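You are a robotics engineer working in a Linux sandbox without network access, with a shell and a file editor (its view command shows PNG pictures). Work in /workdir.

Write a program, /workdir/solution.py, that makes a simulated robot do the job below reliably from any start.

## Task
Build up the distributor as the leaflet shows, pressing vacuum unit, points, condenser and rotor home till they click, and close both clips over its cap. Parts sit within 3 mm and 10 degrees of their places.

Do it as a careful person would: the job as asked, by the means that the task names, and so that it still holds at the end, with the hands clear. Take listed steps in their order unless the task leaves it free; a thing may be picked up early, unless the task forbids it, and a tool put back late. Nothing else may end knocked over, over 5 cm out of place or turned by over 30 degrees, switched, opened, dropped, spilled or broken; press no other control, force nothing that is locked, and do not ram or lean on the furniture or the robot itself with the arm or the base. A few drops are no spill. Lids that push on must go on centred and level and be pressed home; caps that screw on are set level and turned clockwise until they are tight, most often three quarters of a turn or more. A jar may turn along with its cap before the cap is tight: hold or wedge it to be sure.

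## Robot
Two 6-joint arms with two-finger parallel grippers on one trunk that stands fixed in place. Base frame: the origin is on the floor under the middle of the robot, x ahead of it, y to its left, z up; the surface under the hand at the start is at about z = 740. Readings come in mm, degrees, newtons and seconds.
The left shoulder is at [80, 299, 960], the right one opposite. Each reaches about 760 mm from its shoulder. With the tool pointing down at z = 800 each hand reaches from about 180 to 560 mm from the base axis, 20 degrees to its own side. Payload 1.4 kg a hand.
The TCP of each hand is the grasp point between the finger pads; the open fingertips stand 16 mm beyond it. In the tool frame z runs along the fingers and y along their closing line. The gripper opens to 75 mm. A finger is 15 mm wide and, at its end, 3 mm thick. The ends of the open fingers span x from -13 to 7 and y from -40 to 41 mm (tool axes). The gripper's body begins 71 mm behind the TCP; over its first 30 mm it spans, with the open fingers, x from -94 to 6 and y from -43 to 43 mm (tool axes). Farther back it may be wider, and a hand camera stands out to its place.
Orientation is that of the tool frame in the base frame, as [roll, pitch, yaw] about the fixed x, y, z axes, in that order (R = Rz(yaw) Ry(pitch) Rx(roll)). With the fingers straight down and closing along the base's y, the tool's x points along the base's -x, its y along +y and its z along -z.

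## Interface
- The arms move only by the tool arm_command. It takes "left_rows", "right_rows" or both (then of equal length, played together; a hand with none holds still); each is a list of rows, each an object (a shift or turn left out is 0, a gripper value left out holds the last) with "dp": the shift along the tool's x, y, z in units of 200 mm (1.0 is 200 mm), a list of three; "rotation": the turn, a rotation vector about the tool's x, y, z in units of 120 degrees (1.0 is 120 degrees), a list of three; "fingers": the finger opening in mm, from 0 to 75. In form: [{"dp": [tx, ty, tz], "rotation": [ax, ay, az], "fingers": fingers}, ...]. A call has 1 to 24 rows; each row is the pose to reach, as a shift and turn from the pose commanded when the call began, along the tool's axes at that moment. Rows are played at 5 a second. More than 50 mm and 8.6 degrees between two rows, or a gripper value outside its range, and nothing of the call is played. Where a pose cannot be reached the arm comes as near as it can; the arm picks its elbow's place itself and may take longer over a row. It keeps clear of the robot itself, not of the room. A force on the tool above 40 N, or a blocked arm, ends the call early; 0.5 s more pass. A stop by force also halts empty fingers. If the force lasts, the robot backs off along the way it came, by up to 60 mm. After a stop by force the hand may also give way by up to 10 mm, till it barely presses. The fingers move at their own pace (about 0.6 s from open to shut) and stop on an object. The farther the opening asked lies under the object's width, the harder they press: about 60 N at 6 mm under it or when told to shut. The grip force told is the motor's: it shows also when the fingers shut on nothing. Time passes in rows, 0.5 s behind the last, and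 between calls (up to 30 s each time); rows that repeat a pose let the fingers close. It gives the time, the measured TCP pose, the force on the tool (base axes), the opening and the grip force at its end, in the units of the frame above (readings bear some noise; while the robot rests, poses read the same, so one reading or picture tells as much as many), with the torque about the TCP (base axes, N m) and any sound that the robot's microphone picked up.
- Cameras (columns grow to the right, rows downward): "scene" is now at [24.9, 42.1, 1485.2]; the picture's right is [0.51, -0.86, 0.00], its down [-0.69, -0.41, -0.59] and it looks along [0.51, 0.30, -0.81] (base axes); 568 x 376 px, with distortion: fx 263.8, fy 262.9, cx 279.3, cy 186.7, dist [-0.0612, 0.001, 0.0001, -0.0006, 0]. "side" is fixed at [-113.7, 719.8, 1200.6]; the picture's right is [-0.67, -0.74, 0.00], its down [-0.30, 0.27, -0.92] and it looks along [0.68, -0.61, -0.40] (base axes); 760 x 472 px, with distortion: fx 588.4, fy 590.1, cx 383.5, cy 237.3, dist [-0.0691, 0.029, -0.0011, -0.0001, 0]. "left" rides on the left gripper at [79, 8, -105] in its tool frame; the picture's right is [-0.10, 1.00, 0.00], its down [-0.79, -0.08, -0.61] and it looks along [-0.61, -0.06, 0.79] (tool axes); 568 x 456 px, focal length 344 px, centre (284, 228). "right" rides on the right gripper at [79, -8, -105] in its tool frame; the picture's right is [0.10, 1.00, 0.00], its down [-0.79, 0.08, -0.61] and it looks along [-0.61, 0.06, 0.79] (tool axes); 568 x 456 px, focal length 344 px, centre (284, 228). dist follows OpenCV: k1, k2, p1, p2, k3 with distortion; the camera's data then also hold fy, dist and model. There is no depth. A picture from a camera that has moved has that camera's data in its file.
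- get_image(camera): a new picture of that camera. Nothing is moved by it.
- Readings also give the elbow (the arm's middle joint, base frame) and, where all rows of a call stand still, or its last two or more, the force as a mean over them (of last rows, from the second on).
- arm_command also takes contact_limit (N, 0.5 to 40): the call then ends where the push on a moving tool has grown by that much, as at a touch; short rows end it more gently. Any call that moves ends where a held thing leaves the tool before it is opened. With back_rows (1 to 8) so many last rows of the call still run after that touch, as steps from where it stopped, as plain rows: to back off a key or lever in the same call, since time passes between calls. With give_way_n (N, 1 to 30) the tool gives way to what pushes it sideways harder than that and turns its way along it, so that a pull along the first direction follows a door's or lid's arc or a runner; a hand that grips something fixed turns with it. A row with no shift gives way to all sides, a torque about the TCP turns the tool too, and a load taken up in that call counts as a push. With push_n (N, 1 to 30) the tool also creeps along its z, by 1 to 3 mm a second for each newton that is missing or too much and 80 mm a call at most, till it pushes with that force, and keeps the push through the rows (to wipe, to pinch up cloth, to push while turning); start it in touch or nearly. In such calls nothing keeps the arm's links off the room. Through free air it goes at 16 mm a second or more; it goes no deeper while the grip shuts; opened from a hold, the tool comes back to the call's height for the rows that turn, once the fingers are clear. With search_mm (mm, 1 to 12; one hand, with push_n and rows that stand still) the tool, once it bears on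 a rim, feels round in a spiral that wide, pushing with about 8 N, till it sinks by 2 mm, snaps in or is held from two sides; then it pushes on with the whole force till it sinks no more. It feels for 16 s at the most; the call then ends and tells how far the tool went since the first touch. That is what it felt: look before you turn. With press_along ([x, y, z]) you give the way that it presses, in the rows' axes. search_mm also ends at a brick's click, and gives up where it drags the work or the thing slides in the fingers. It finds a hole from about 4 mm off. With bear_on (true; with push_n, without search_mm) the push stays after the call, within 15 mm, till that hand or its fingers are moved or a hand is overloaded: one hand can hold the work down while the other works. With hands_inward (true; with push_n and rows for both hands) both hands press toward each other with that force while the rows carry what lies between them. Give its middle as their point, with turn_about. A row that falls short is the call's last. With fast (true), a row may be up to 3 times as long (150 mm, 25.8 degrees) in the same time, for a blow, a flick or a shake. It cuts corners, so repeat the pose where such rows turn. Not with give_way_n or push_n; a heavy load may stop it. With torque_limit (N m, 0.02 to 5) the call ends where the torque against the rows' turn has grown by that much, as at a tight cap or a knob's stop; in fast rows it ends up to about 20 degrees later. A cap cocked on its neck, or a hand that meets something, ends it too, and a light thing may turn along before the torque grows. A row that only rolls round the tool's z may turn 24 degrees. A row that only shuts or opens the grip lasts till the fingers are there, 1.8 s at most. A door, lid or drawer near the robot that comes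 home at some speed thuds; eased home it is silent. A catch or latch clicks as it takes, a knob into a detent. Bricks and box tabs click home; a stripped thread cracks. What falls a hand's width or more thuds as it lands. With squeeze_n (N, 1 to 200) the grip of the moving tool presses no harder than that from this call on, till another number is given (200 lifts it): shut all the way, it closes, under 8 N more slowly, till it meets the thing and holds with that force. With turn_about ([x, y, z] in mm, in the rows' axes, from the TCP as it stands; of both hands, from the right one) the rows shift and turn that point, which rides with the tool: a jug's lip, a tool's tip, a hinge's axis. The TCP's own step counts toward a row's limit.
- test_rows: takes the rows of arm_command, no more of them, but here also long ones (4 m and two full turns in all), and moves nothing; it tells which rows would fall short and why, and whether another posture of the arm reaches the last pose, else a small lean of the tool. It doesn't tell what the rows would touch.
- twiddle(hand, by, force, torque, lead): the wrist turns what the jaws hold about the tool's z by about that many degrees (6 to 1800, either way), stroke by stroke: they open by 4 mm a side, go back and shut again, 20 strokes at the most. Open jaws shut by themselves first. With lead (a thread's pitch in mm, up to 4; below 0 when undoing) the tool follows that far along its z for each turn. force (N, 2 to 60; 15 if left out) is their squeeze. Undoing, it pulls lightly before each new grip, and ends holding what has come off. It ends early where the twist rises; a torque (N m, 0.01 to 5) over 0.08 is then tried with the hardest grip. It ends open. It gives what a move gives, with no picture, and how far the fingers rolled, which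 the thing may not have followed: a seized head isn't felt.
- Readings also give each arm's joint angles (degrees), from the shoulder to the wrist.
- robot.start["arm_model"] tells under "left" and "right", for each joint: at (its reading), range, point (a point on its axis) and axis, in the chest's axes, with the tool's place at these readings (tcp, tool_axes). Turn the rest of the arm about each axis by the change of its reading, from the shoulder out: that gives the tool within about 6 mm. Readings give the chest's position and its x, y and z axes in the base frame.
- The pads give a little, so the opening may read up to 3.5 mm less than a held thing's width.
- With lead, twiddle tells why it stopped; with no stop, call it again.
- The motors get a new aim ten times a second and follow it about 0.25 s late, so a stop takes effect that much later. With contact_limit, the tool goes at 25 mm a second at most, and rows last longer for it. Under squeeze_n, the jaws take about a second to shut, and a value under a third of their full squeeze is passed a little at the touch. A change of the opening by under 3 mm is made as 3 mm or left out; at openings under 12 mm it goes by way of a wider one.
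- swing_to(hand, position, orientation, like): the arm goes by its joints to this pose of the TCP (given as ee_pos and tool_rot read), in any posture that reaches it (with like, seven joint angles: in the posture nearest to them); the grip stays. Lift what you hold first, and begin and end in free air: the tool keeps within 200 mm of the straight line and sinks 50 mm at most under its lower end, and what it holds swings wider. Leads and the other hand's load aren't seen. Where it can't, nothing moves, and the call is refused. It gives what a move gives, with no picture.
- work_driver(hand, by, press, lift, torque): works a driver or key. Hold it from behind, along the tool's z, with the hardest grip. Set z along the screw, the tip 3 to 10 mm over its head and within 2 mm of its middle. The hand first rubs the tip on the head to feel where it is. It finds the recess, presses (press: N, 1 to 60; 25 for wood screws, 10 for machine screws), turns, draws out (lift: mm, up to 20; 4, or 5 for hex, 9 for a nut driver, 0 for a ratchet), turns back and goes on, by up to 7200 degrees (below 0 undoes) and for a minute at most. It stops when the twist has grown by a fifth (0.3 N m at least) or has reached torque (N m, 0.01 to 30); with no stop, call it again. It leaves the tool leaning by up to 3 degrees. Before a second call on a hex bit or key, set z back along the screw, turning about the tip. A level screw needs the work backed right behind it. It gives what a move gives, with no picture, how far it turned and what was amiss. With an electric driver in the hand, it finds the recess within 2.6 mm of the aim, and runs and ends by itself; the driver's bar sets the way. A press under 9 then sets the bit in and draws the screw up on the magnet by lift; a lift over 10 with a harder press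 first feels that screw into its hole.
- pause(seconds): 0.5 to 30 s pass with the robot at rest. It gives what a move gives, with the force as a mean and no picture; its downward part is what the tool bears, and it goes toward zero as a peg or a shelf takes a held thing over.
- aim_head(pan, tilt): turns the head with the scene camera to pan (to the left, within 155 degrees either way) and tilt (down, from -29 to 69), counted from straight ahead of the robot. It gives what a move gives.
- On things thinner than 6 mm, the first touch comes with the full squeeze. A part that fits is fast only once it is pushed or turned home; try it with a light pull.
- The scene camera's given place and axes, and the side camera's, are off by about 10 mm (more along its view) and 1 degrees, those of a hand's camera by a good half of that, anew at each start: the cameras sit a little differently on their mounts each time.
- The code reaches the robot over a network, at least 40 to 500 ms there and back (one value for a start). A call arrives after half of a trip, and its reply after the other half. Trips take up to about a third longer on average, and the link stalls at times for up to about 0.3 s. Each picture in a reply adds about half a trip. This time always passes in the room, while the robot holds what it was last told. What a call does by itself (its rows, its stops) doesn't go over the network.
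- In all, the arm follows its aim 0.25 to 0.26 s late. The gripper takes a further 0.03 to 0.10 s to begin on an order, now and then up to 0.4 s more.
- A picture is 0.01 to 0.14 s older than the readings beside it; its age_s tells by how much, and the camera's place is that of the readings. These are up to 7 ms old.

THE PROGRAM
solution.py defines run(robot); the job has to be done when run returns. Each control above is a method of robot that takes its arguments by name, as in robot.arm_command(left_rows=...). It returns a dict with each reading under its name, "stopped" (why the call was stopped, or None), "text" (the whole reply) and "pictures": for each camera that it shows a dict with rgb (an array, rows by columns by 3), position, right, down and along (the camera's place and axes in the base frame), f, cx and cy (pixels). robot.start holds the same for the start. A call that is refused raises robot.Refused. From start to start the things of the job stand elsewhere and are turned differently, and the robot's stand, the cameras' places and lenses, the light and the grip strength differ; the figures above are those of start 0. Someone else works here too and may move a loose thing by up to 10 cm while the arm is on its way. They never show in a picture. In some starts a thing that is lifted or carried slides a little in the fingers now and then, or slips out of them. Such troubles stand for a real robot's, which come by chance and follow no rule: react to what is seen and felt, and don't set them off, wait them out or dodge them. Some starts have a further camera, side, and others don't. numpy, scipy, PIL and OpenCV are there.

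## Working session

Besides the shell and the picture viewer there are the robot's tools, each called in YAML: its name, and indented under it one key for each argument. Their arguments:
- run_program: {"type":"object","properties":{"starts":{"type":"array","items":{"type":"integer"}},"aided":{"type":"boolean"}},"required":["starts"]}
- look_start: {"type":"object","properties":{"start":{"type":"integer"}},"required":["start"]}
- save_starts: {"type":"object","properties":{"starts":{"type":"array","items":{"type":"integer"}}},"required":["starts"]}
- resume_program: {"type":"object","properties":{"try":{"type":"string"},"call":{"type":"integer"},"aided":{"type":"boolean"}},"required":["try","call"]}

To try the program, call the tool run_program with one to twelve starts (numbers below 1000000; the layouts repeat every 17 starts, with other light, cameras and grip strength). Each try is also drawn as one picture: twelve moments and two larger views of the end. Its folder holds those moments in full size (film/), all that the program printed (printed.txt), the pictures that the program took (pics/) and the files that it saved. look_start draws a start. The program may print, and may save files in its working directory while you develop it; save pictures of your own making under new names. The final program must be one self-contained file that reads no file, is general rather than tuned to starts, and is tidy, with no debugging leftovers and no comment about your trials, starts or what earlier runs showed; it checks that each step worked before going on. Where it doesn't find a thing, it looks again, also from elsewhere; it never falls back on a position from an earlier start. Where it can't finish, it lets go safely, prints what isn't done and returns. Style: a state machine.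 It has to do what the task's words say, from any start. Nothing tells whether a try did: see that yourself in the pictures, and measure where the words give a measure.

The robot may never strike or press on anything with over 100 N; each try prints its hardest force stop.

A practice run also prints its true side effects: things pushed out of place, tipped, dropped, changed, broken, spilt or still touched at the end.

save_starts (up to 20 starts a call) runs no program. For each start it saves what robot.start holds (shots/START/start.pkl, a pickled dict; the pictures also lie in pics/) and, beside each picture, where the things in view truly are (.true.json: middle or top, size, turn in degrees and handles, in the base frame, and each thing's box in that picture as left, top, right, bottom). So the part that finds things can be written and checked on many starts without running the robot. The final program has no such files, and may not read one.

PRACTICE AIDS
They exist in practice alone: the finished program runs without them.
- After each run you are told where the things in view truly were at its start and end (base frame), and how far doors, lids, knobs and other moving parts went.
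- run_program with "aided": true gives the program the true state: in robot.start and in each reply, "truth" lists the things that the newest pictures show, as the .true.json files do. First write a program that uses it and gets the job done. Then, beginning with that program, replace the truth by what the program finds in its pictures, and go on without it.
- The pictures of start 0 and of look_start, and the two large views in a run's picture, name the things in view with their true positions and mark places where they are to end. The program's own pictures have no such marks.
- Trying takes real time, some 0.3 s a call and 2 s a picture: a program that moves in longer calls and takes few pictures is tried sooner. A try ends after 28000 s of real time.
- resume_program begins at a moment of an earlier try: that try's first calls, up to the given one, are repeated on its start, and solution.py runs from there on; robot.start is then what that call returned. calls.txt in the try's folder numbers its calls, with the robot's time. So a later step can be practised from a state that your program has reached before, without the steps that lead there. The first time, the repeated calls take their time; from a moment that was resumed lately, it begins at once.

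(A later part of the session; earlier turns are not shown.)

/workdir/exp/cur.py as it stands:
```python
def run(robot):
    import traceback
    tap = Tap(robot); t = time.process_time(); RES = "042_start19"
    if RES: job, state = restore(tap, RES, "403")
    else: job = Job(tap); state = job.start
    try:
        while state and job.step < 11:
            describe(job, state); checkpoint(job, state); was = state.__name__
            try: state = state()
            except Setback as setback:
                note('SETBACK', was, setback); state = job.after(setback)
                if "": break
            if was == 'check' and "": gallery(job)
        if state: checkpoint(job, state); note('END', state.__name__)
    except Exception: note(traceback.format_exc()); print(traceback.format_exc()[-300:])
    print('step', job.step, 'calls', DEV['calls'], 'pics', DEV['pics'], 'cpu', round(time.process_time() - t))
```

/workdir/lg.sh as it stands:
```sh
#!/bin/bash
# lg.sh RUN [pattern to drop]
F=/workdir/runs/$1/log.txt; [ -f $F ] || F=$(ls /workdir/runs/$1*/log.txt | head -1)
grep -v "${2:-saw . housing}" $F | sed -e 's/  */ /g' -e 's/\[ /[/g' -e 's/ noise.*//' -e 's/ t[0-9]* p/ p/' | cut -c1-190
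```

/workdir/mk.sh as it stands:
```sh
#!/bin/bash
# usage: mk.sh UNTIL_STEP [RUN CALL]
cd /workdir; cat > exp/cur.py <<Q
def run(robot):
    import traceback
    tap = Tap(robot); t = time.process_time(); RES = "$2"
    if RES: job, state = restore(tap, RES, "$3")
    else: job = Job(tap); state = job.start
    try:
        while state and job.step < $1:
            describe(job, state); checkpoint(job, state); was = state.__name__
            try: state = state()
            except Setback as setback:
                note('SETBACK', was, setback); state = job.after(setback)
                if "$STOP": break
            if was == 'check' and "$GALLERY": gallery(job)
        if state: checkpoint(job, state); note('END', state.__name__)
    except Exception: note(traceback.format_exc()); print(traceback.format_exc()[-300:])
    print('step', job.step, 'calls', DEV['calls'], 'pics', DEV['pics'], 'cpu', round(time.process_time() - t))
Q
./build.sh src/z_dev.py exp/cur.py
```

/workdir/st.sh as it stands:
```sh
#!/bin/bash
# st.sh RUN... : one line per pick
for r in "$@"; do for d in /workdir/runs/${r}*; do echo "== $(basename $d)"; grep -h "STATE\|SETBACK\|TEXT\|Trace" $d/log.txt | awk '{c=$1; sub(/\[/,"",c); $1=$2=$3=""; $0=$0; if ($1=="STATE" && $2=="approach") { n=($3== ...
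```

resume_program:
  try: "042_start19"
  call: 403
  aided: true

```text
start 19: the program ran to its end; ended at 1371 s after 198 calls; force stops 0; side effects: none; picture: runs/043_start19/film.png
truly, at the start (base frame, mm): breaker plate middle [395.0, 172.0, 749.0], turned 64.0 degrees; distributor shaft middle [362.0, -277.0, 762.0], turned -99.0 degrees; advance weight middle [378.0, -79.0, 744.0], turned 79.0 degrees; advance weight middle [478.0, -227.0, 744.0], turned -37.0 degrees; distributor cap middle [402.0, -398.0, 790.0], turned -102.0 degrees; vacuum unit middle [335.0, 39.0, 763.0], turned -110.0 degrees; breaker points middle [565.0, -25.0, 747.0], turned -86.0 degrees; condenser middle [540.0, 64.0, 748.0], turned 83.0 degrees; rotor middle [317.0, -117.0, 749.0], turned -102.0 degrees; right spring clip middle [463.0, -156.0, 812.0], turned to 75.0 degrees (shut 0.0, open 75.0); left spring clip middle [463.0, 6.0, 812.0], turned to 75.0 degrees (shut 0.0, open 75.0)
truly, at the end (base frame, mm): breaker plate middle [459.0, -75.0, 823.0], turned -90.0 degrees; distributor shaft middle [463.0, -75.0, 821.0], turned -90.0 degrees; advance weight middle [475.0, -89.0, 850.0], turned -92.0 degrees; advance weight middle [452.0, -62.0, 851.0], turned 89.0 degrees; distributor cap middle [463.0, -75.0, 868.0], turned -90.0 degrees; vacuum unit middle [401.0, -75.0, 794.0], turned -90.0 degrees; breaker points middle [463.0, -49.0, 826.0], turned -90.0 degrees; rotor middle [463.0, -84.0, 867.0], turned -89.0 degrees; jerky middle [358.0, 480.0, 750.0], turned 0.0 degrees; green gift box inner wall middle [423.0, 594.0, 741.0], turned to -0.0 degrees (shut 90.0, open 0.0); brass thrust washer middle [348.0, -685.0, 744.0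], turned -90.0 degrees; green gift box wall top middle [423.0, 623.0, 741.0], turned to -0.0 degrees (shut 90.0, open 0.0); smoked cheese middle [513.0, 480.0, 751.0], turned 0.0 degrees; green gift box front wall middle [423.0, 653.0, 741.0], turned to -0.0 degrees (shut 90.0, open 0.0); right spring clip middle [463.0, -131.0, 832.0], turned to -0.0 degrees (shut 0.0, open 75.0); green gift box left side middle [310.0, 761.0, 741.0], turned to -0.0 degrees (shut 90.0, open 0.0)
truly, parts that move: right spring clip turns from 0 (shut) to 75 (open) degrees: 75 at the start, -0 to 75 on the way, -0 at the end; left spring clip turns from 0 (shut) to 75 (open) degrees: 75 at the start, -0 to 75 on the way, 0 at the end; green gift box inner wall turns from 90 (shut) to 0 (open) degrees: -0 at the start, -0 to -0 on the way, -0 at the end; green gift box wall top turns from 90 (shut) to 0 (open) degrees: -0 at the start, -0 to -0 on the way, -0 at the end; green gift box front wall turns from 90 (shut) to 0 (open) degrees: -0 at the start, -0 to -0 on the way, -0 at the end; green gift box left side turns from 90 (shut) to 0 (open) degrees: -0 at the start, -0 to -0 on the way, -0 at the end; green gift box left front ear turns from 90 (shut) to 0 (open) degrees: -0 at the start, -0 to -0 on the way, -0 at the end
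Setback: the right arm was stopped: stopped in row 5 (right hand): the held thing left the tool; the commanded pose is now the measured one
The distributor is built up and both clips are closed.
step 10 calls 601 pics 135 cpu 19
```

```bash
cd /workdir && ./lg.sh 043_start19 'glide|saw|push|wiggle' | cut -c1-190 | head -70
```

```text
[403 p99] STATE choose 
[403 p99] STATE approach weight right tilt -36/49 w46 cost 20.3 final False firm False shoved False from [285.76 -156.46 744.31] to [290.7 -207.75 732.84]
[407 p100] saw r weight 0.67 0.66 1.00 at [283.34 -156.23 744.33] miss [0. -0. -0.37 -0.01 -0.02 0. ]
[407 p100] STATE grip 
[408 p100] glide [-0.7 -0.3 0.5] lag [0.3 0.7 0.1 -0.3 -0.4 -0. ]
[409 p101] saw r weight 0.69 0.60 1.00 at [283.26 -156.21 744.37] miss [-0.14 -0.17 -0.45 0.01 -0.04 0.3 ]
[410 p101] glide [0.3 0.2 -0.8] lag [0.3 0.6 0.1 -0.1 -0.5 0.3]
[411 p101] glide [0.9 -0.5 1.2] lag [0.4 0.8 0.2 -0.4 -0.6 0.3]
[412 p101] glide [0.9 -0.5 1. ] lag [0.4 0.8 0.4 -0.6 -0.6 0.3]
[413 p101] glide [0.9 -0.5 1.2] lag [0.4 0.8 0.3 -0.5 -0.6 0.3]
[414 p101] glide [0.9 -0.5 1.2] lag [0.4 0.8 0.3 -0.5 -0.6 0.3]
[416 p101] glide [0.4 0.5 0.2] lag [0.2 -0.7 0. 0.5 -0.2 0. ]
[418 p102] held weight 0.67 0.79 1.00 vs prior [0.59 0.04 -1.69 0.23 -0.09 -0.04] open 44.9
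[418 p102] STATE convey 
[418 p102] STATE set_down weight right tilt -36/49 w46 cost 12.7 final False firm False shoved False from [283.26 -156.21 744.37] to [290.7 -207.75 732.84]
[421 p103] held weight 0.69 0.34 1.00 vs prior [0.07 0.21 -0.85 -0.05 -0.02 -0.05] open 44.9
[422 p103] glide [-1.8 0.4 -0. ] lag [-0.1 0.7 0.1 -0.5 -0.4 0.3]
[423 p103] glide [-1.1 0.5 0.7] lag [-0.2 0.8 -0. -0.7 -0.1 0. ]
[425 p103] glide [1.6 -0.8 1.3] lag [-0. -0.6 -0.2 0.1 0.5 -0. ]
[425 p103] STATE choose 
[425 p103] STATE approach weight right tilt -18/48 w46 cost 7.5 final False firm False shoved False from [289.85 -202. 748.8 ] to [323. 32.16 737.52]
[427 p104] saw r weight 0.66 0.35 1.00 at [290.8 -202.72 748.81] miss [0.07 0.12 -0.02 0.04 -0.04 -0.14]
[427 p104] STATE grip 
[428 p104] glide [-0.8 -0.7 -0.6] lag [-0.3 0.6 -0.1 -0.2 0.3 -0. ]
[429 p105] saw r weight 0.67 0.25 1.00 at [290.8 -202.88 748.85] miss [0.34 0.09 -0.38 0.03 -0.1 0.4 ]
[430 p105] glide [-0.7 -0.3 -0.7] lag [-0.2 0.4 0.1 -0.4 -0.2 -0.3]
[431 p105] glide [1.4 1.6 1.6] lag [-0.2 0.7 0.3 -0.6 0.5 -0.2]
[432 p105] glide [1.5 1.4 1.7] lag [-0.2 1. 0.6 -0.8 0.5 0.1]
[433 p105] glide [1.2 1.7 1.7] lag [-0.3 0.9 0.4 -0.6 0.4 -0.4]
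[434 p105] glide [1.5 1.4 1.7] lag [-0.3 0.9 0.4 -0.6 0.4 -0.4]
[436 p105] glide [1.7 0.1 0.9] lag [-0.1 -0.8 -0.1 0.1 0.1 -0. ]
[438 p106] held weight 0.66 0.21 1.00 vs prior [-0.48 0.53 -0.42 1.05 0.12 0.42] open 44.9
[438 p106] STATE convey 
[438 p106] STATE set_down weight right tilt -18/48 w46 cost 4.1 final False firm False shoved False from [290.8 -202.88 748.85] to [323. 32.16 737.52]
[441 p107] held weight 0.71 0.08 1.00 vs prior [-0.4 0.59 -0.26 0.81 -0.45 0.16] open 44.9
[442 p107] glide [-1.4 -0. -0.8] lag [-0.4 0.7 -0.1 -1.4 -0.3 0. ]
[443 p107] glide [1. 0.8 1.1] lag [-0.3 0.8 0.3 -0.5 -0.2 -0.5]
[445 p107] glide [1.3 2.5 2.6] lag [0.3 -0.6 0.4 0.3 0.4 0.3]
[445 p107] STATE choose 
[445 p107] STATE approach weight right tilt 10/10 w15.3 cost 1.7 final True firm True shoved False from [311.9 23.31 744.3 ] to [459.37 -70.13 845.72]
[449 p108] saw r weight 0.66 0.48 1.00 at [314.38 24.43 744.35] miss [-0. 0. 0.5 0.01 0.07 0. ]
[449 p108] STATE grip 
[450 p108] glide [0.8 1.1 1.2] lag [-0.3 0.8 0.2 -0.3 0.4 -0.3]
[451 p109] saw r weight 0.65 0.48 1.00 at [314.47 24.24 744.44] miss [-0.15 0.36 0.86 0.03 0.1 -0.03]
[452 p109] glide [-1.3 -0.6 -1.2] lag [-0.4 0.7 0. -0.2 0.4 -0.3]
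[453 p109] glide [-0.1 1.4 1.4] lag [-0.5 0.8 -0.2 -0.2 0.4 -0.3]
[454 p109] glide [-0.2 1.4 1.2] lag [-0.5 0.9 0.3 -0.3 0.3 -0.3]
[455 p109] glide [-0.2 1.4 1.3] lag [-0.5 0.8 0.3 -0.4 0.3 -0.3]
[456 p109] glide [-0.1 1.1 1.2] lag [-0.4 0.8 0.3 -0.5 0.2 -0.3]
[458 p109] glide [0.6 -1.6 -1.1] lag [-0.2 -1. -0.2 0.2 0.2 0.1]
[460 p110] held weight 0.62 0.58 1.00 vs prior [1.02 -0.69 -0.44 1.21 -0.15 6.3 ] open 16.6
[460 p110] STATE convey 
[460 p110] STATE line_up weight right tilt 10/10 w15.3 cost 0.6 final True firm True shoved False from [314.47 24.24 744.44] to [459.37 -70.13 845.71]
[461 p110] TEXT stopped in row 5 (right hand): the held thing left the tool; the commanded pose is now the measured one None [] []
[461 p110] SETBACK line_up the right arm was stopped: stopped in row 5 (right hand): the held thing left the tool; the commanded pose is now the measured one
[461 p110] STATE recover 
[463 p110] STATE choose 
[463 p110] STATE seek 
[466 p111] saw r housing 0.60 0.78 0.49 at [458.37 -69.87 781.99] miss [-0.56 1.61 -0.72 0.25 0.13 0.04]
[466 p111] saw r plate 0.47 0.33 0.39 at [454.47 -70.38 823.07] miss [0.51 0.09 0.51 -0.01 -0.08 0.02]
[466 p111] saw r weight 0.70 0.72 1.00 at [316.55 28.38 744.3 ] miss [-0. -0. 0.03 -0.01 0. -0. ]
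[466 p111] STATE choose 
[466 p111] STATE approach weight right tilt 20/20 w15.3 cost 2.6 final True firm True shoved False from [316.55 28.38 744.3 ] to [459.39 -70.12 845.72]
[468 p112] saw r weight 0.67 0.57 1.00 at [317.02 27.65 744.36] miss [-0.01 0. 0.58 0.04 0.07 -0. ]
[468 p112] STATE grip 
[469 p112] glide [0.7 1. 0.5] lag [-0.2 1. -0.2 0.4 0.6 -0.1]
[470 p113] saw r weight 0.63 0.43 1.00 at [317.12 27.36 744.44] miss [-0.16 0.45 0.91 0.05 0.09 -0.1 ]
[471 p113] glide [-1.6 -0.8 -1.3] lag [-0.3 0.6 0.1 -0.2 0.6 -0.2]
[472 p113] glide [-0.1 1.5 2.3] lag [-0.4 0.7 0.6 -0.8 0.5 -0.3]
[473 p113] glide [-0.5 1.6 2. ] lag [-0.4 0.7 1.1 -1.4 -0.3 -0.1]
```

```bash
cd /workdir && ./mk.sh 11
```

```text
(no output)
```

run_program:
  starts: [65,51,52,44,54,58]
  aided: true

```text
start 65: the program ran to its end; ended at 1236 s after 527 calls; force stops 1, the hardest at 40 N; side effects: none; picture: runs/044_start65/film.png
truly, at the start (base frame, mm): breaker plate middle [658.0, -102.0, 749.0], turned 12.0 degrees; distributor shaft middle [287.0, -315.0, 762.0], turned 87.0 degrees; advance weight middle [238.0, -456.0, 744.0], turned 16.0 degrees; advance weight middle [336.0, -708.0, 744.0], turned 58.0 degrees; distributor cap middle [356.0, -520.0, 790.0], turned 125.0 degrees; vacuum unit middle [438.0, -144.0, 763.0], turned -126.0 degrees; breaker points middle [416.0, -64.0, 747.0], turned 172.0 degrees; condenser middle [542.0, -173.0, 748.0], turned -67.0 degrees; rotor middle [565.0, -247.0, 749.0], turned -54.0 degrees; right spring clip middle [429.0, -367.0, 812.0], turned to 75.0 degrees (shut 0.0, open 75.0); left spring clip middle [544.0, -252.0, 812.0], turned to 75.0 degrees (shut 0.0, open 75.0); distributor leaflet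 middle [672.0, -483.0, 873.0], turned -137.0 degrees
truly, at the end (base frame, mm): breaker plate middle [484.0, -307.0, 823.0], turned -136.0 degrees; distributor shaft middle [486.0, -310.0, 821.0], turned 46.0 degrees; advance weight middle [485.0, -328.0, 850.0], turned -136.0 degrees; advance weight middle [488.0, -292.0, 851.0], turned 43.0 degrees; distributor cap middle [486.0, -310.0, 868.0], turned 45.0 degrees; vacuum unit middle [443.0, -266.0, 794.0], turned -135.0 degrees; breaker points middle [505.0, -291.0, 826.0], turned -137.0 degrees; condenser middle [468.0, -328.0, 826.0], turned -136.0 degrees; rotor middle [480.0, -316.0, 867.0], turned -134.0 degrees; right spring clip middle [447.0, -350.0, 832.0], turned to 0.0 degrees (shut 0.0, open 75.0); left spring clip middle [526.0, -270.0, 832.0], turned to -0.0 degrees (shut 0.0, open 75.0); brass thrust washer middle [-26.0, -660.0, 744.0], turned -135.0 degrees
truly, parts that move: right spring clip turns from 0 (shut) to 75 (open) degrees: 75 at the start, -0 to 75 on the way, 0 at the end; left spring clip turns from 0 (shut) to 75 (open) degrees: 75 at the start, -0 to 75 on the way, -0 at the end; green gift box inner wall turns from 90 (shut) to 0 (open) degrees: -0 at the start, -0 to -0 on the way, -0 at the end; green gift box wall top turns from 90 (shut) to 0 (open) degrees: -0 at the start, -0 to -0 on the way, -0 at the end
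Setback: the right arm was stopped: out of reach
The distributor is built up and both clips are closed.
step 10 calls 527 pics 121 cpu 75

start 51: the program ran to its end; ended at 1093 s after 497 calls; force stops 0; side effects: none; picture: runs/044_start51/film.png
truly, at the start (base frame, mm): breaker plate middle [428.0, 418.0, 749.0], turned 0.0 degrees; distributor shaft middle [379.0, 137.0, 762.0], turned 63.0 degrees; advance weight middle [576.0, 301.0, 744.0], turned -10.0 degrees; advance weight middle [571.0, 90.0, 744.0], turned -10.0 degrees; distributor cap middle [418.0, -71.0, 790.0], turned -145.0 degrees; vacuum unit middle [373.0, 313.0, 763.0], turned -110.0 degrees; breaker points middle [519.0, 464.0, 747.0], turned 4.0 degrees; condenser middle [306.0, 321.0, 748.0], turned 35.0 degrees; rotor middle [441.0, 41.0, 749.0], turned 94.0 degrees; brass thrust washer middle [398.0, -435.0, 744.0], turned -90.0 degrees; zinc anode middle [398.0, -510.0, 747.0], turned -90.0 degrees; left spring clip middle [513.0, 257.0, 812.0], turned to 75.0 degrees (shut 0.0, open 75.0); new propeller middle [523.0, -500.0, 757.0], turned -90.0 degrees; right spring clip middle [513.0, 94.0, 812.0], turned to 75.0 degrees (shut 0.0, open 75.0); jerky middle [408.0, 730.0, 750.0], turned 0.0 degrees
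truly, at the end (base frame, mm): breaker plate middle [509.0, 175.0, 823.0], turned -90.0 degrees; distributor shaft middle [513.0, 175.0, 821.0], turned 91.0 degrees; advance weight middle [501.0, 189.0, 851.0], turned 88.0 degrees; distributor cap middle [512.0, 175.0, 868.0], turned -90.0 degrees; vacuum unit middle [451.0, 175.0, 794.0], turned -90.0 degrees; breaker points middle [513.0, 201.0, 826.0], turned -91.0 degrees; condenser middle [513.0, 149.0, 826.0], turned 90.0 degrees; brass thrust washer middle [398.0, -435.0, 744.0], turned -90.0 degrees; zinc anode middle [398.0, -510.0, 747.0], turned -90.0 degrees; left spring clip middle [513.0, 232.0, 832.0], turned to 0.0 degrees (shut 0.0, open 75.0); new propeller middle [523.0, -500.0, 757.0], turned -90.0 degrees
truly, parts that move: left spring clip turns from 0 (shut) to 75 (open) degrees: 75 at the start, -0 to 75 on the way, 0 at the end; right spring clip turns from 0 (shut) to 75 (open) degrees: 75 at the start, -0 to 75 on the way, -0 at the end; green gift box inner wall turns from 90 (shut) to 0 (open) degrees: -0 at the start, -0 to -0 on the way, -0 at the end
Setback: the left arm was stopped: stopped in row 7 (left hand): the held thing left the tool; the commanded pose is now the measured one
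Setback: the fingers did not close on the weight as they should
Setback: the weight is no longer where it was
The distributor is built up and both clips are closed.
step 10 calls 497 pics 107 cpu 111

start 52: the program ran to its end; ended at 1523 s after 682 calls; force stops 2, the hardest at 40 N; side effects: none; picture: runs/044_start52/film.png
truly, at the start (base frame, mm): breaker plate middle [619.0, 206.0, 749.0], turned -92.0 degrees; distributor shaft middle [433.0, 30.0, 762.0], turned -88.0 degrees; advance weight middle [599.0, 395.0, 744.0], turned -115.0 degrees; advance weight middle [544.0, 66.0, 744.0], turned 132.0 degrees; distributor cap middle [444.0, -189.0, 790.0], turned -174.0 degrees; vacuum unit middle [321.0, 315.0, 763.0], turned -98.0 degrees; breaker points middle [427.0, 166.0, 747.0], turned -8.0 degrees; condenser middle [465.0, 346.0, 748.0], turned -9.0 degrees; rotor middle [371.0, 137.0, 749.0], turned -162.0 degrees; brass thrust washer middle [398.0, -435.0, 744.0], turned -90.0 degrees; left spring clip middle [513.0, 256.0, 812.0], turned to 75.0 degrees (shut 0.0, open 75.0); zinc anode middle [398.0, -510.0, 747.0], turned -90.0 degrees; right spring clip middle [513.0, 94.0, 812.0], turned to 75.0 degrees (shut 0.0, open 75.0); new propeller middle [523.0, -500.0, 757.0], turned -90.0 degrees
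truly, at the end (base frame, mm): breaker plate middle [509.0, 176.0, 823.0], turned -90.0 degrees; distributor shaft middle [513.0, 176.0, 821.0], turned 85.0 degrees; advance weight middle [522.0, 163.0, 851.0], turned -93.0 degrees; advance weight middle [503.0, 190.0, 850.0], turned 87.0 degrees; distributor cap middle [522.0, 182.0, 871.0], turned 57.0 degrees; vacuum unit middle [451.0, 175.0, 794.0], turned -90.0 degrees; breaker points middle [513.0, 202.0, 826.0], turned -91.0 degrees; condenser middle [513.0, 150.0, 826.0], turned -91.0 degrees; rotor middle [512.0, 168.0, 867.0], turned -94.0 degrees; brass thrust washer middle [398.0, -435.0, 744.0], turned -90.0 degrees; zinc anode middle [398.0, -510.0, 747.0], turned -90.0 degrees; left spring clip middle [513.0, 245.0, 828.0], turned to 30.8 degrees (shut 0.0, open 75.0); new propeller middle [523.0, -500.0, 757.0], turned -90.0 degrees
truly, parts that move: left spring clip turns from 0 (shut) to 75 (open) degrees: 75 at the start, -0 to 75 on the way, 30.8 at the end; right spring clip turns from 0 (shut) to 75 (open) degrees: 75 at the start, 0 to 75 on the way, 0 at the end
Setback: the left arm was stopped: stopped in row 7 (left hand): the held thing left the tool; the commanded pose is now the measured one
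Setback: the left arm was stopped: stopped in row 10 (left hand): the held thing left the tool; the commanded pose is now the measured one
Setback: the right hand is held up
Setback: the left arm was stopped: stopped in row 6 (left hand): the held thing left the tool; the commanded pose is now the measured one
The distributor is built up and both clips are closed.
step 10 calls 682 pics 137 cpu 160

start 44: the program ran to its end; ended at 1031 s after 477 calls; force stops 0; side effects: none; picture: runs/044_start44/film.png
truly, at the start (base frame, mm): breaker plate middle [559.0, 441.0, 749.0], turned 165.0 degrees; distributor shaft middle [457.0, -134.0, 762.0], turned 163.0 degrees; advance weight middle [518.0, 189.0, 744.0], turned 113.0 degrees; advance weight middle [414.0, 84.0, 744.0], turned 101.0 degrees; distributor cap middle [602.0, -258.0, 790.0], turned 15.0 degrees; vacuum unit middle [341.0, 195.0, 763.0], turned -92.0 degrees; breaker points middle [574.0, 324.0, 747.0], turned -82.0 degrees; condenser middle [526.0, 255.0, 748.0], turned 32.0 degrees; rotor middle [341.0, 129.0, 749.0], turned 150.0 degrees; right spring clip middle [513.0, -6.0, 812.0], turned to 75.0 degrees (shut 0.0, open 75.0); left spring clip middle [513.0, 156.0, 812.0], turned to 75.0 degrees (shut 0.0, open 75.0); jerky middle [408.0, 630.0, 750.0], turned 0.0 degrees
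truly, at the end (base frame, mm): breaker plate middle [509.0, 75.0, 823.0], turned -89.0 degrees; distributor shaft middle [513.0, 75.0, 821.0], turned 91.0 degrees; advance weight middle [502.0, 88.0, 851.0], turned 93.0 degrees; advance weight middle [524.0, 62.0, 850.0], turned -89.0 degrees; distributor cap middle [513.0, 75.0, 868.0], turned 90.0 degrees; vacuum unit middle [451.0, 75.0, 794.0], turned -90.0 degrees; breaker points middle [513.0, 101.0, 826.0], turned -90.0 degrees; condenser middle [514.0, 49.0, 826.0], turned -89.0 degrees; rotor middle [513.0, 66.0, 867.0], turned -89.0 degrees; brass thrust washer middle [398.0, -535.0, 744.0], turned -90.0 degrees; zinc anode middle [398.0, -610.0, 747.0], turned -90.0 degrees; jerky middle [408.0, 630.0, 750.0], turned 0.0 degrees; new propeller middle [523.0, -600.0, 757.0], turned -90.0 degrees; left spring clip middle [513.0, 131.0, 832.0], turned to -0.0 degrees (shut 0.0, open 75.0)
truly, parts that move: right spring clip turns from 0 (shut) to 75 (open) degrees: 75 at the start, -0 to 75 on the way, 0 at the end; left spring clip turns from 0 (shut) to 75 (open) degrees: 75 at the start, -0 to 75 on the way, -0 at the end; green gift box inner wall turns from 90 (shut) to 0 (open) degrees: -0 at the start, -0 to -0 on the way, -0 at the end; green gift box wall top turns from 90 (shut) to 0 (open) degrees: -0 at the start, -0 to -0 on the way, -0 at the end; green gift box right front ear turns from 90 (shut) to 0 (open) degrees: -0 at the start, -0 to -0 on the way, -0 at the end; green gift box front wall turns from 90 (shut) to 0 (open) degrees: -0 at the start, -0 to -0 on the way, -0 at the end
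The distributor is built up and both clips are closed.
step 10 calls 477 pics 101 cpu 71

start 54: the program ran to its end; ended at 1191 s after 514 calls; force stops 0; side effects: none; picture: runs/044_start54/film.png
truly, at the start (base frame, mm): breaker plate middle [328.0, -244.0, 749.0], turned 73.0 degrees; distributor shaft middle [380.0, -463.0, 762.0], turned -88.0 degrees; advance weight middle [552.0, -394.0, 744.0], turned -153.0 degrees; advance weight middle [417.0, -291.0, 744.0], turned 76.0 degrees; distributor cap middle [221.0, -477.0, 790.0], turned -105.0 degrees; vacuum unit middle [496.0, -79.0, 763.0], turned -117.0 degrees; breaker points middle [724.0, -183.0, 747.0], turned -75.0 degrees; condenser middle [694.0, -261.0, 748.0], turned -20.0 degrees; rotor middle [275.0, -608.0, 749.0], turned -27.0 degrees; right spring clip middle [429.0, -367.0, 812.0], turned to 75.0 degrees (shut 0.0, open 75.0); left spring clip middle [544.0, -252.0, 812.0], turned to 75.0 degrees (shut 0.0, open 75.0); distributor leaflet middle [641.0, -518.0, 873.0], turned -135.0 degrees
truly, at the end (base frame, mm): breaker plate middle [483.0, -307.0, 823.0], turned -134.0 degrees; distributor shaft middle [487.0, -310.0, 821.0], turned 44.0 degrees; advance weight middle [489.0, -293.0, 851.0], turned 45.0 degrees; advance weight middle [485.0, -328.0, 850.0], turned -134.0 degrees; distributor cap middle [486.0, -310.0, 868.0], turned -135.0 degrees; vacuum unit middle [443.0, -266.0, 794.0], turned -135.0 degrees; breaker points middle [504.0, -291.0, 826.0], turned -134.0 degrees; condenser middle [468.0, -328.0, 826.0], turned 46.0 degrees; rotor middle [480.0, -317.0, 867.0], turned -135.0 degrees; right spring clip middle [447.0, -350.0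, 832.0], turned to 0.0 degrees (shut 0.0, open 75.0); left spring clip middle [526.0, -270.0, 832.0], turned to -0.0 degrees (shut 0.0, open 75.0); brass thrust washer middle [-26.0, -660.0, 744.0], turned -135.0 degrees
truly, parts that move: right spring clip turns from 0 (shut) to 75 (open) degrees: 75 at the start, -0 to 75 on the way, 0 at the end; left spring clip turns from 0 (shut) to 75 (open) degrees: 75 at the start, -0 to 75 on the way, -0 at the end; green gift box inner wall turns from 90 (shut) to 0 (open) degrees: -0 at the start, -0 to -0 on the way, -0 at the end
Setback: the weight is not seen in the fingers
Setback: the fingers do not get round the weight
The distributor is built up and both clips are closed.
step 10 calls 514 pics 112 cpu 163

start 58: the program ran to its end; ended at 1211 s after 567 calls; force stops 0; side effects: none; picture: runs/044_start58/film.png
truly, at the start (base frame, mm): breaker plate middle [379.0, 177.0, 749.0], turned 141.0 degrees; distributor shaft middle [494.0, 19.0, 762.0], turned -162.0 degrees; advance weight middle [317.0, 79.0, 744.0], turned -57.0 degrees; advance weight middle [411.0, -110.0, 744.0], turned 47.0 degrees; distributor cap middle [662.0, -164.0, 790.0], turned -38.0 degrees; vacuum unit middle [399.0, 305.0, 763.0], turned -65.0 degrees; breaker points middle [509.0, 493.0, 747.0], turned -167.0 degrees; condenser middle [595.0, 304.0, 748.0], turned -122.0 degrees; rotor middle [610.0, 96.0, 749.0], turned 40.0 degrees; brass thrust washer middle [398.0, -435.0, 744.0], turned -90.0 degrees; left spring clip middle [513.0, 257.0, 812.0], turned to 75.0 degrees (shut 0.0, open 75.0); zinc anode middle [398.0, -510.0, 747.0], turned -90.0 degrees; right spring clip middle [513.0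, 94.0, 812.0], turned to 75.0 degrees (shut 0.0, open 75.0); new propeller middle [523.0, -500.0, 757.0], turned -90.0 degrees
truly, at the end (base frame, mm): breaker plate middle [509.0, 175.0, 823.0], turned -91.0 degrees; distributor shaft middle [513.0, 175.0, 821.0], turned 94.0 degrees; advance weight middle [500.0, 188.0, 851.0], turned 91.0 degrees; advance weight middle [526.0, 162.0, 850.0], turned -90.0 degrees; distributor cap middle [512.0, 176.0, 868.0], turned -90.0 degrees; vacuum unit middle [451.0, 175.0, 794.0], turned -90.0 degrees; breaker points middle [513.0, 201.0, 826.0], turned -91.0 degrees; condenser middle [513.0, 149.0, 826.0], turned 89.0 degrees; rotor middle [513.0, 166.0, 867.0], turned -87.0 degrees; brass thrust washer middle [398.0, -435.0, 744.0], turned -90.0 degrees; zinc anode middle [398.0, -510.0, 747.0], turned -90.0 degrees; left spring clip middle [513.0, 232.0, 832.0], turned to -0.0 degrees (shut 0.0, open 75.0); new propeller middle [523.0, -500.0, 757.0], turned -90.0 degrees
truly, parts that move: left spring clip turns from 0 (shut) to 75 (open) degrees: 75 at the start, -0 to 75 on the way, -0 at the end; right spring clip turns from 0 (shut) to 75 (open) degrees: 75 at the start, -0 to 75 on the way, -0 at the end; green gift box inner wall turns from 90 (shut) to 0 (open) degrees: -0 at the start, -0 to -0 on the way, -0 at the end
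Setback: the fingers do not get round the shaft
Setback: the fingers do not get round the cap
The distributor is built up and both clips are closed.
step 10 calls 567 pics 117 cpu 71
```

```bash
cd /workdir; ./st.sh 044_start52; ./lg.sh 044_start52 'glide|XXX' | awk '{c=substr($1,2)+0; if (c>=585) print}' | cut -c1-210
```

```text
== 044_start52
start 
28 vacuum l 20/24:insert press * 
63 plate l 40/40:set_down 
82 plate l 0/0:insert bed_in 
115 points l 45/-26:set_down 
135 points l 27/-39:
137 points l 36/-30:set_down 
157 points l 0/0:insert press * 
202 condenser l 9/9:insert press * 
237 shaft l 45/-20:STOP THUD <253:  the left arm was stopped: stopped in row 7 (left hand): the held thing left the tool; the commanded pose is now the measured one> seek 
262 shaft r -31/50:
267 shaft r -31/50:set_down 
287 shaft l 17/-50:
292 shaft l 18/-50:insert bed_in 
326 shaft l 10/10:insert bed_in 
356 weight l 20/20:set_down STOP THUD <371:  the left arm was stopped: stopped in row 10 (left hand): the held thing left the tool; the commanded pose is now the measured one> 
373 weight r -21/-21:<381:  the right hand is held up> 
383 weight r 48/48:set_down 
403 weight l 0/0:STOP THUD <418:  the left arm was stopped: stopped in row 6 (left hand): the held thing left the tool; the commanded pose is now the measured one> seek 
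423 weight l 10/10:insert bed_in seek 
454 weight l 45/-40:set_down 
475 weight l 36/-30:set_down 
492 weight l 20/20:insert bed_in 
531 rotor l 20/20:insert press * orient 
570 cap r 0/0:set_down orient 
592 cap l 0/0:insert bed_in close_clip STOP * close_clip STOP * finish 
[586 p126] held cap 0.49 0.61 0.93 vs prior [-0.2 0.11 -0.46 -0.05 0.05 -0.15] open 17.0
[587 p126] glide [5.1 2. 4.8] lag [1.1 0.2 1.8 -0.7 0.2 0.7]
[588 p126] glide [5.5 2.9 4.8] lag [1. 0.1 2.1 -0.9 0.1 0.7]
[590 p126] glide [4. -1.3 -2. ] lag [1.1 -1.8 1.4 -0.4 -0.2 0.4]
[590 p126] STATE choose 
[590 p126] STATE orient 
[592 p127] saw r cap 0.52 0.74 1.00 at [356.72 48.06 790.09] miss [0.17 -0.09 2.35 -0.1 -0.19 0. ]
[592 p127] STATE choose 
[592 p127] STATE approach cap left tilt 0/0 w17.2 cost 1.0 final True firm True shoved False from [356.72 48.06 790.09] to [519.11 176.61 817.99]
[597 p128] saw l cap 0.56 0.74 1.00 at [355.3 46.4 790.09] miss [0.23 0.31 1.26 0.36 -0.26 0. ]
[597 p128] STATE grip 
[598 p128] glide [1.7 -1.1 2.3] lag [0.2 0.5 0.7 -0.5 -0.3 0.3]
[599 p129] saw l cap 0.54 0.76 0.96 at [354.85 46.13 790.25] miss [0.8 0.46 1.08 0.22 -0.15 0.02]
[600 p129] glide [-0.1 -0.7 0.4] lag [0.2 0.7 0.4 -0.2 -0.1 0.3]
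[601 p129] glide [-2.1 2. -2.2] lag [0.2 0.6 0.1 -0.3 0.1 0.2]
[602 p129] glide [0.3 -0.5 -0.8] lag [0.3 -0.8 -0.2 0.1 -0.1 0.3]
[603 p129] glide [0.3 -0.5 -0.7] lag [0.2 -0.8 -0.3 0.3 0.2 0.2]
[604 p129] glide [0.3 -0.6 0.5] lag [0.2 -0.6 -0.2 0.2 0.1 0.2]
[606 p129] glide [-1.5 -0.2 -2.3] lag [0.2 -1. -0.3 0.1 0.2 0.1]
[608 p130] held cap 0.54 0.73 0.91 vs prior [-0.24 -0.01 -0.55 0.01 0.11 -0.09] open 16.6
[608 p130] STATE convey 
[608 p130] STATE line_up cap left tilt 0/0 w17.2 cost 1.0 final True firm True shoved False from [354.85 46.13 790.25] to [519.11 176.6 817.99]
[611 p131] held cap 0.52 0.81 0.91 vs prior [-0.24 -0.19 -0.63 -0.26 0.54 4.46] open 16.6
[611 p131] saw l housing 0.62 0.75 0.22 at [519.06 176.61 781.99] miss [1.31 1.17 -0.1 0.13 -0.14 0.04]
[611 p131] SIGHT miss [-1.72 -2.92 30.62] rot [-0.5 0.1 -4.5] F [2.1 -1.2 -0.9] truth [([512.0, 172.0, 898.0], 85.0, 0)]
[612 p131] glide [0.4 0.6 -1.1] lag [-0.2 0.9 -0.6 0.5 0.4 0.5]
[613 p132] held cap 0.54 0.81 0.91 vs prior [-0.24 -0.19 -0.59 -0.24 0.57 4.45] open 16.6
[613 p132] saw l housing 0.61 0.76 0.18 at [519.06 176.61 781.99] miss [0.64 1.2 -0.22 0.15 -0.08 -0.01]
[613 p132] SIGHT miss [0.92 0.01 12.91] rot [-0.3 -0.2 -0.1] F [-2.4 1.2 -2. ] truth [([513.0, 175.0, 880.0], 90.0, 0)]
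[613 p132] STATE insert 
[614 p132] glide [-0.8 1.3 -0.6] lag [0.4 0.5 -0.1 -0.2 0.1 0.4]
[615 p132] glide [0.5 -1.2 0.7] lag [0.4 -0.6 0. 0.2 -0.1 0. ]
[616 p132] glide [-0.9 -0.7 -2. ] lag [0.2 0.6 -0.3 0. 0.2 0.4]
[617 p132] glide [-0.5 0.4 -0.5] lag [-0.3 -0.8 -0.1 -0.2 0.2 0.2]
[618 p132] glide [-0.1 0.3 -0.3] lag [-0.3 -0.7 -0.3 -0. 0.2 -0.1]
[619 p132] glide [-0.5 0.7 -0.6] lag [-0.2 -0.3 -0.9 0.6 0.2 -0.1]
[620 p132] wiggle [-0.3 0.6 1.4] -> [0.3 0.4 1.4] F [1.9 -1. 0.5]
[621 p133] held cap 0.53 0.80 0.91 vs prior [-0.26 -0.21 -0.58 -0.15 0.52 4.76] open 16.6
[621 p133] saw l housing 0.65 0.77 0.18 at [519.06 176.61 781.99] miss [0.4 0.66 -0.09 0.07 -0.05 -0.03]
[621 p133] SIGHT miss [0.31 0.74 1.23] rot [0.1 0.2 0.3] F [1.9 -1. 0.5] truth [([514.0, 175.0, 868.0], 90.0, 0)]
[622 p133] glide [0.1 -1. 1.1] lag [0.3 -0.8 0.4 -0.3 -0.1 -0.1]
[622 p133] STATE bed_in 
[623 p133] wiggle [0.1 -1.1 1.1] -> [0.3 0.3 0.6] F [0.7 -1. 1.6]
[624 p134] held cap 0.53 0.83 0.91 vs prior [-0.24 -0.2 -0.6 -0.05 0.36 5. ] open 16.6
[624 p134] saw l housing 0.65 0.71 0.18 at [519.06 176.61 781.99] miss [-0.04 0.02 -0.03 -0.01 0.01 -0.03]
[624 p134] SIGHT miss [0.32 0.65 0.5 ] rot [-0.1 0.1 0.2] F [0.7 -1. 1.6] truth [([513.0, 176.0, 868.0], 90.0, 0)]
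[624 p134] STATE release 
[625 p134] push 0 miss [-0.2 -0.5 0.1] F [-3.4 0.9 -3.5] clicks 4
[627 p134] glide [-0.2 -0.2 -6.7] lag [-0. 0.1 -0.8 0.6 0.1 -0.1]
[628 p134] STATE check 
[629 p135] saw l cap 0.56 0.79 0.99 at [519.16 176.88 867.93] miss [0.18 0.52 0.47 -0.1 -0.14 -0.03]
[629 p135] STATE choose 
[629 p135] STATE close_clip 
[633 p136] saw l housing 0.57 0.70 0.38 at [519.06 176.62 781.99] miss [-2.25 0.24 -1.29 0.04 0.26 -0.05]
[634 p136] glide [0.7 1.1 -0.8] lag [0.4 -1.5 1.6 -1.4 -0.7 0.4]
[636 p136] glide [0.9 0.8 -1. ] lag [-0.3 0.7 -0.4 0.6 -0.4 -0.8]
[637 p136] glide [1.5 4.1 -0.6] lag [0.8 -1.1 0.6 -0.1 -0.8 0.3]
[638 p136] glide [1.1 2. -2.6] lag [0.9 -1. 0.4 0.8 -1. -0.3]
[639 p136] glide [1.3 2. -3.8] lag [1. 0.3 0.3 0.4 -1.1 -0.4]
[640 p136] glide [1.1 2.2 -3.3] lag [0.7 -1.1 0.4 1. -1.2 -0.5]
[641 p136] glide [0.9 6.8 -3.2] lag [1.2 -1.4 0.9 0. -1.5 0.3]
[642 p136] push 8 miss [0.5 4.1 -3.2] F [-1.1 5.2 0.5] clicks 4
[643 p136] push 14 miss [0.4 4. -3.6] F [-1.9 6.2 0.2] clicks 4
[644 p136] TEXT stopped in row 9 (left hand): the force on the tool passed its limit at 40 N (the readings are from after the stop); the commanded pose is now the measured one click [] []
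[644 p136] push 19 miss [2.9 2.5 -7.5] F [1. 0.5 -0.2] clicks 5
[645 p136] glide [-3. -4. 3.3] lag [-0.4 0. 0.2 -2. 1.7 1.4]
[645 p136] STATE choose 
[645 p136] STATE close_clip 
[653 p137] saw r housing 0.58 0.46 0.40 at [519.06 176.61 781.98] miss [-0.35 -0.64 -2.33 0.13 0.17 0.21]
[654 p137] glide [8.9 -4.1 3.3] lag [1.5 -0.7 2.9 -2.3 0.4 1.2]
[656 p137] glide [10.7 2.6 4.2] lag [0.9 -2.5 4.8 -1.6 -0.8 0.1]
[657 p137] glide [10.3 -1.4 4.2] lag [1.3 -2. 3.7 -1.4 -0.5 0.6]
[658 p137] glide [8.5 2.1 7.1] lag [1.5 -1.9 3.8 -1.2 -0.2 0.6]
[659 p137] glide [8.9 2. 7.1] lag [1.1 -1.7 3.2 -0.7 -0.1 0.4]
[660 p137] glide [8.6 0.3 8.7] lag [1.2 -2.1 3.4 -0.9 0.1 0.3]
[661 p137] glide [9.5 0.2 15.2] lag [1.3 -1.1 4. -2.4 0.2 0.9]
[662 p137] push 8 miss [2.3 10.1 15.5] F [2.1 -0.2 -0.1] clicks 5
[663 p137] push 14 miss [2.1 9.9 13.8] F [-1.8 -1.6 0.6] clicks 5
[664 p137] push 19 miss [4.7 10.2 19.3] F [-2.7 -0.9 0.4] clicks 5
[665 p137] TEXT stopped in row 9 (right hand): the force on the tool passed its limit at 40 N (the readings are from after the stop); the commanded pose is now the measured one None [] []
[665 p137] push 24 miss [-7.7 29.5 49.5] F [-0.5 -1.2 0.8] clicks 5
[666 p137] push 24 miss [-10.5 21.5 19.9] F [-3.9 -2.3 2.8] clicks 5
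[668 p137] push 24 miss [-19.1 31.5 49.6] F [-1.1 -2.1 5.3] clicks 5
[669 p137] push 29 miss [-32. 37.9 36.9] F [-2.8 0.4 2.7] clicks 5
[671 p137] push 29 miss [-24.7 27.4 18.9] F [0.8 -1.2 1.1] clicks 5
[673 p137] push 29 miss [-35. 39.3 30.7] F [-4.1 1.4 2.3] clicks 5
[674 p137] push 34 miss [-26.6 28.1 18. ] F [-5.7 -2.9 2. ] clicks 5
[675 p137] TEXT None click [] []
[676 p137] push 34 miss [-33.1 35. 20.1] F [-4.8 1. 2.1] clicks 6
[678 p137] glide [-1.9 1.8 -8.5] lag [-0.7 -1.2 -0.2 0.8 -1.3 -0.9]
[678 p137] STATE choose 
[678 p137] STATE finish 
```

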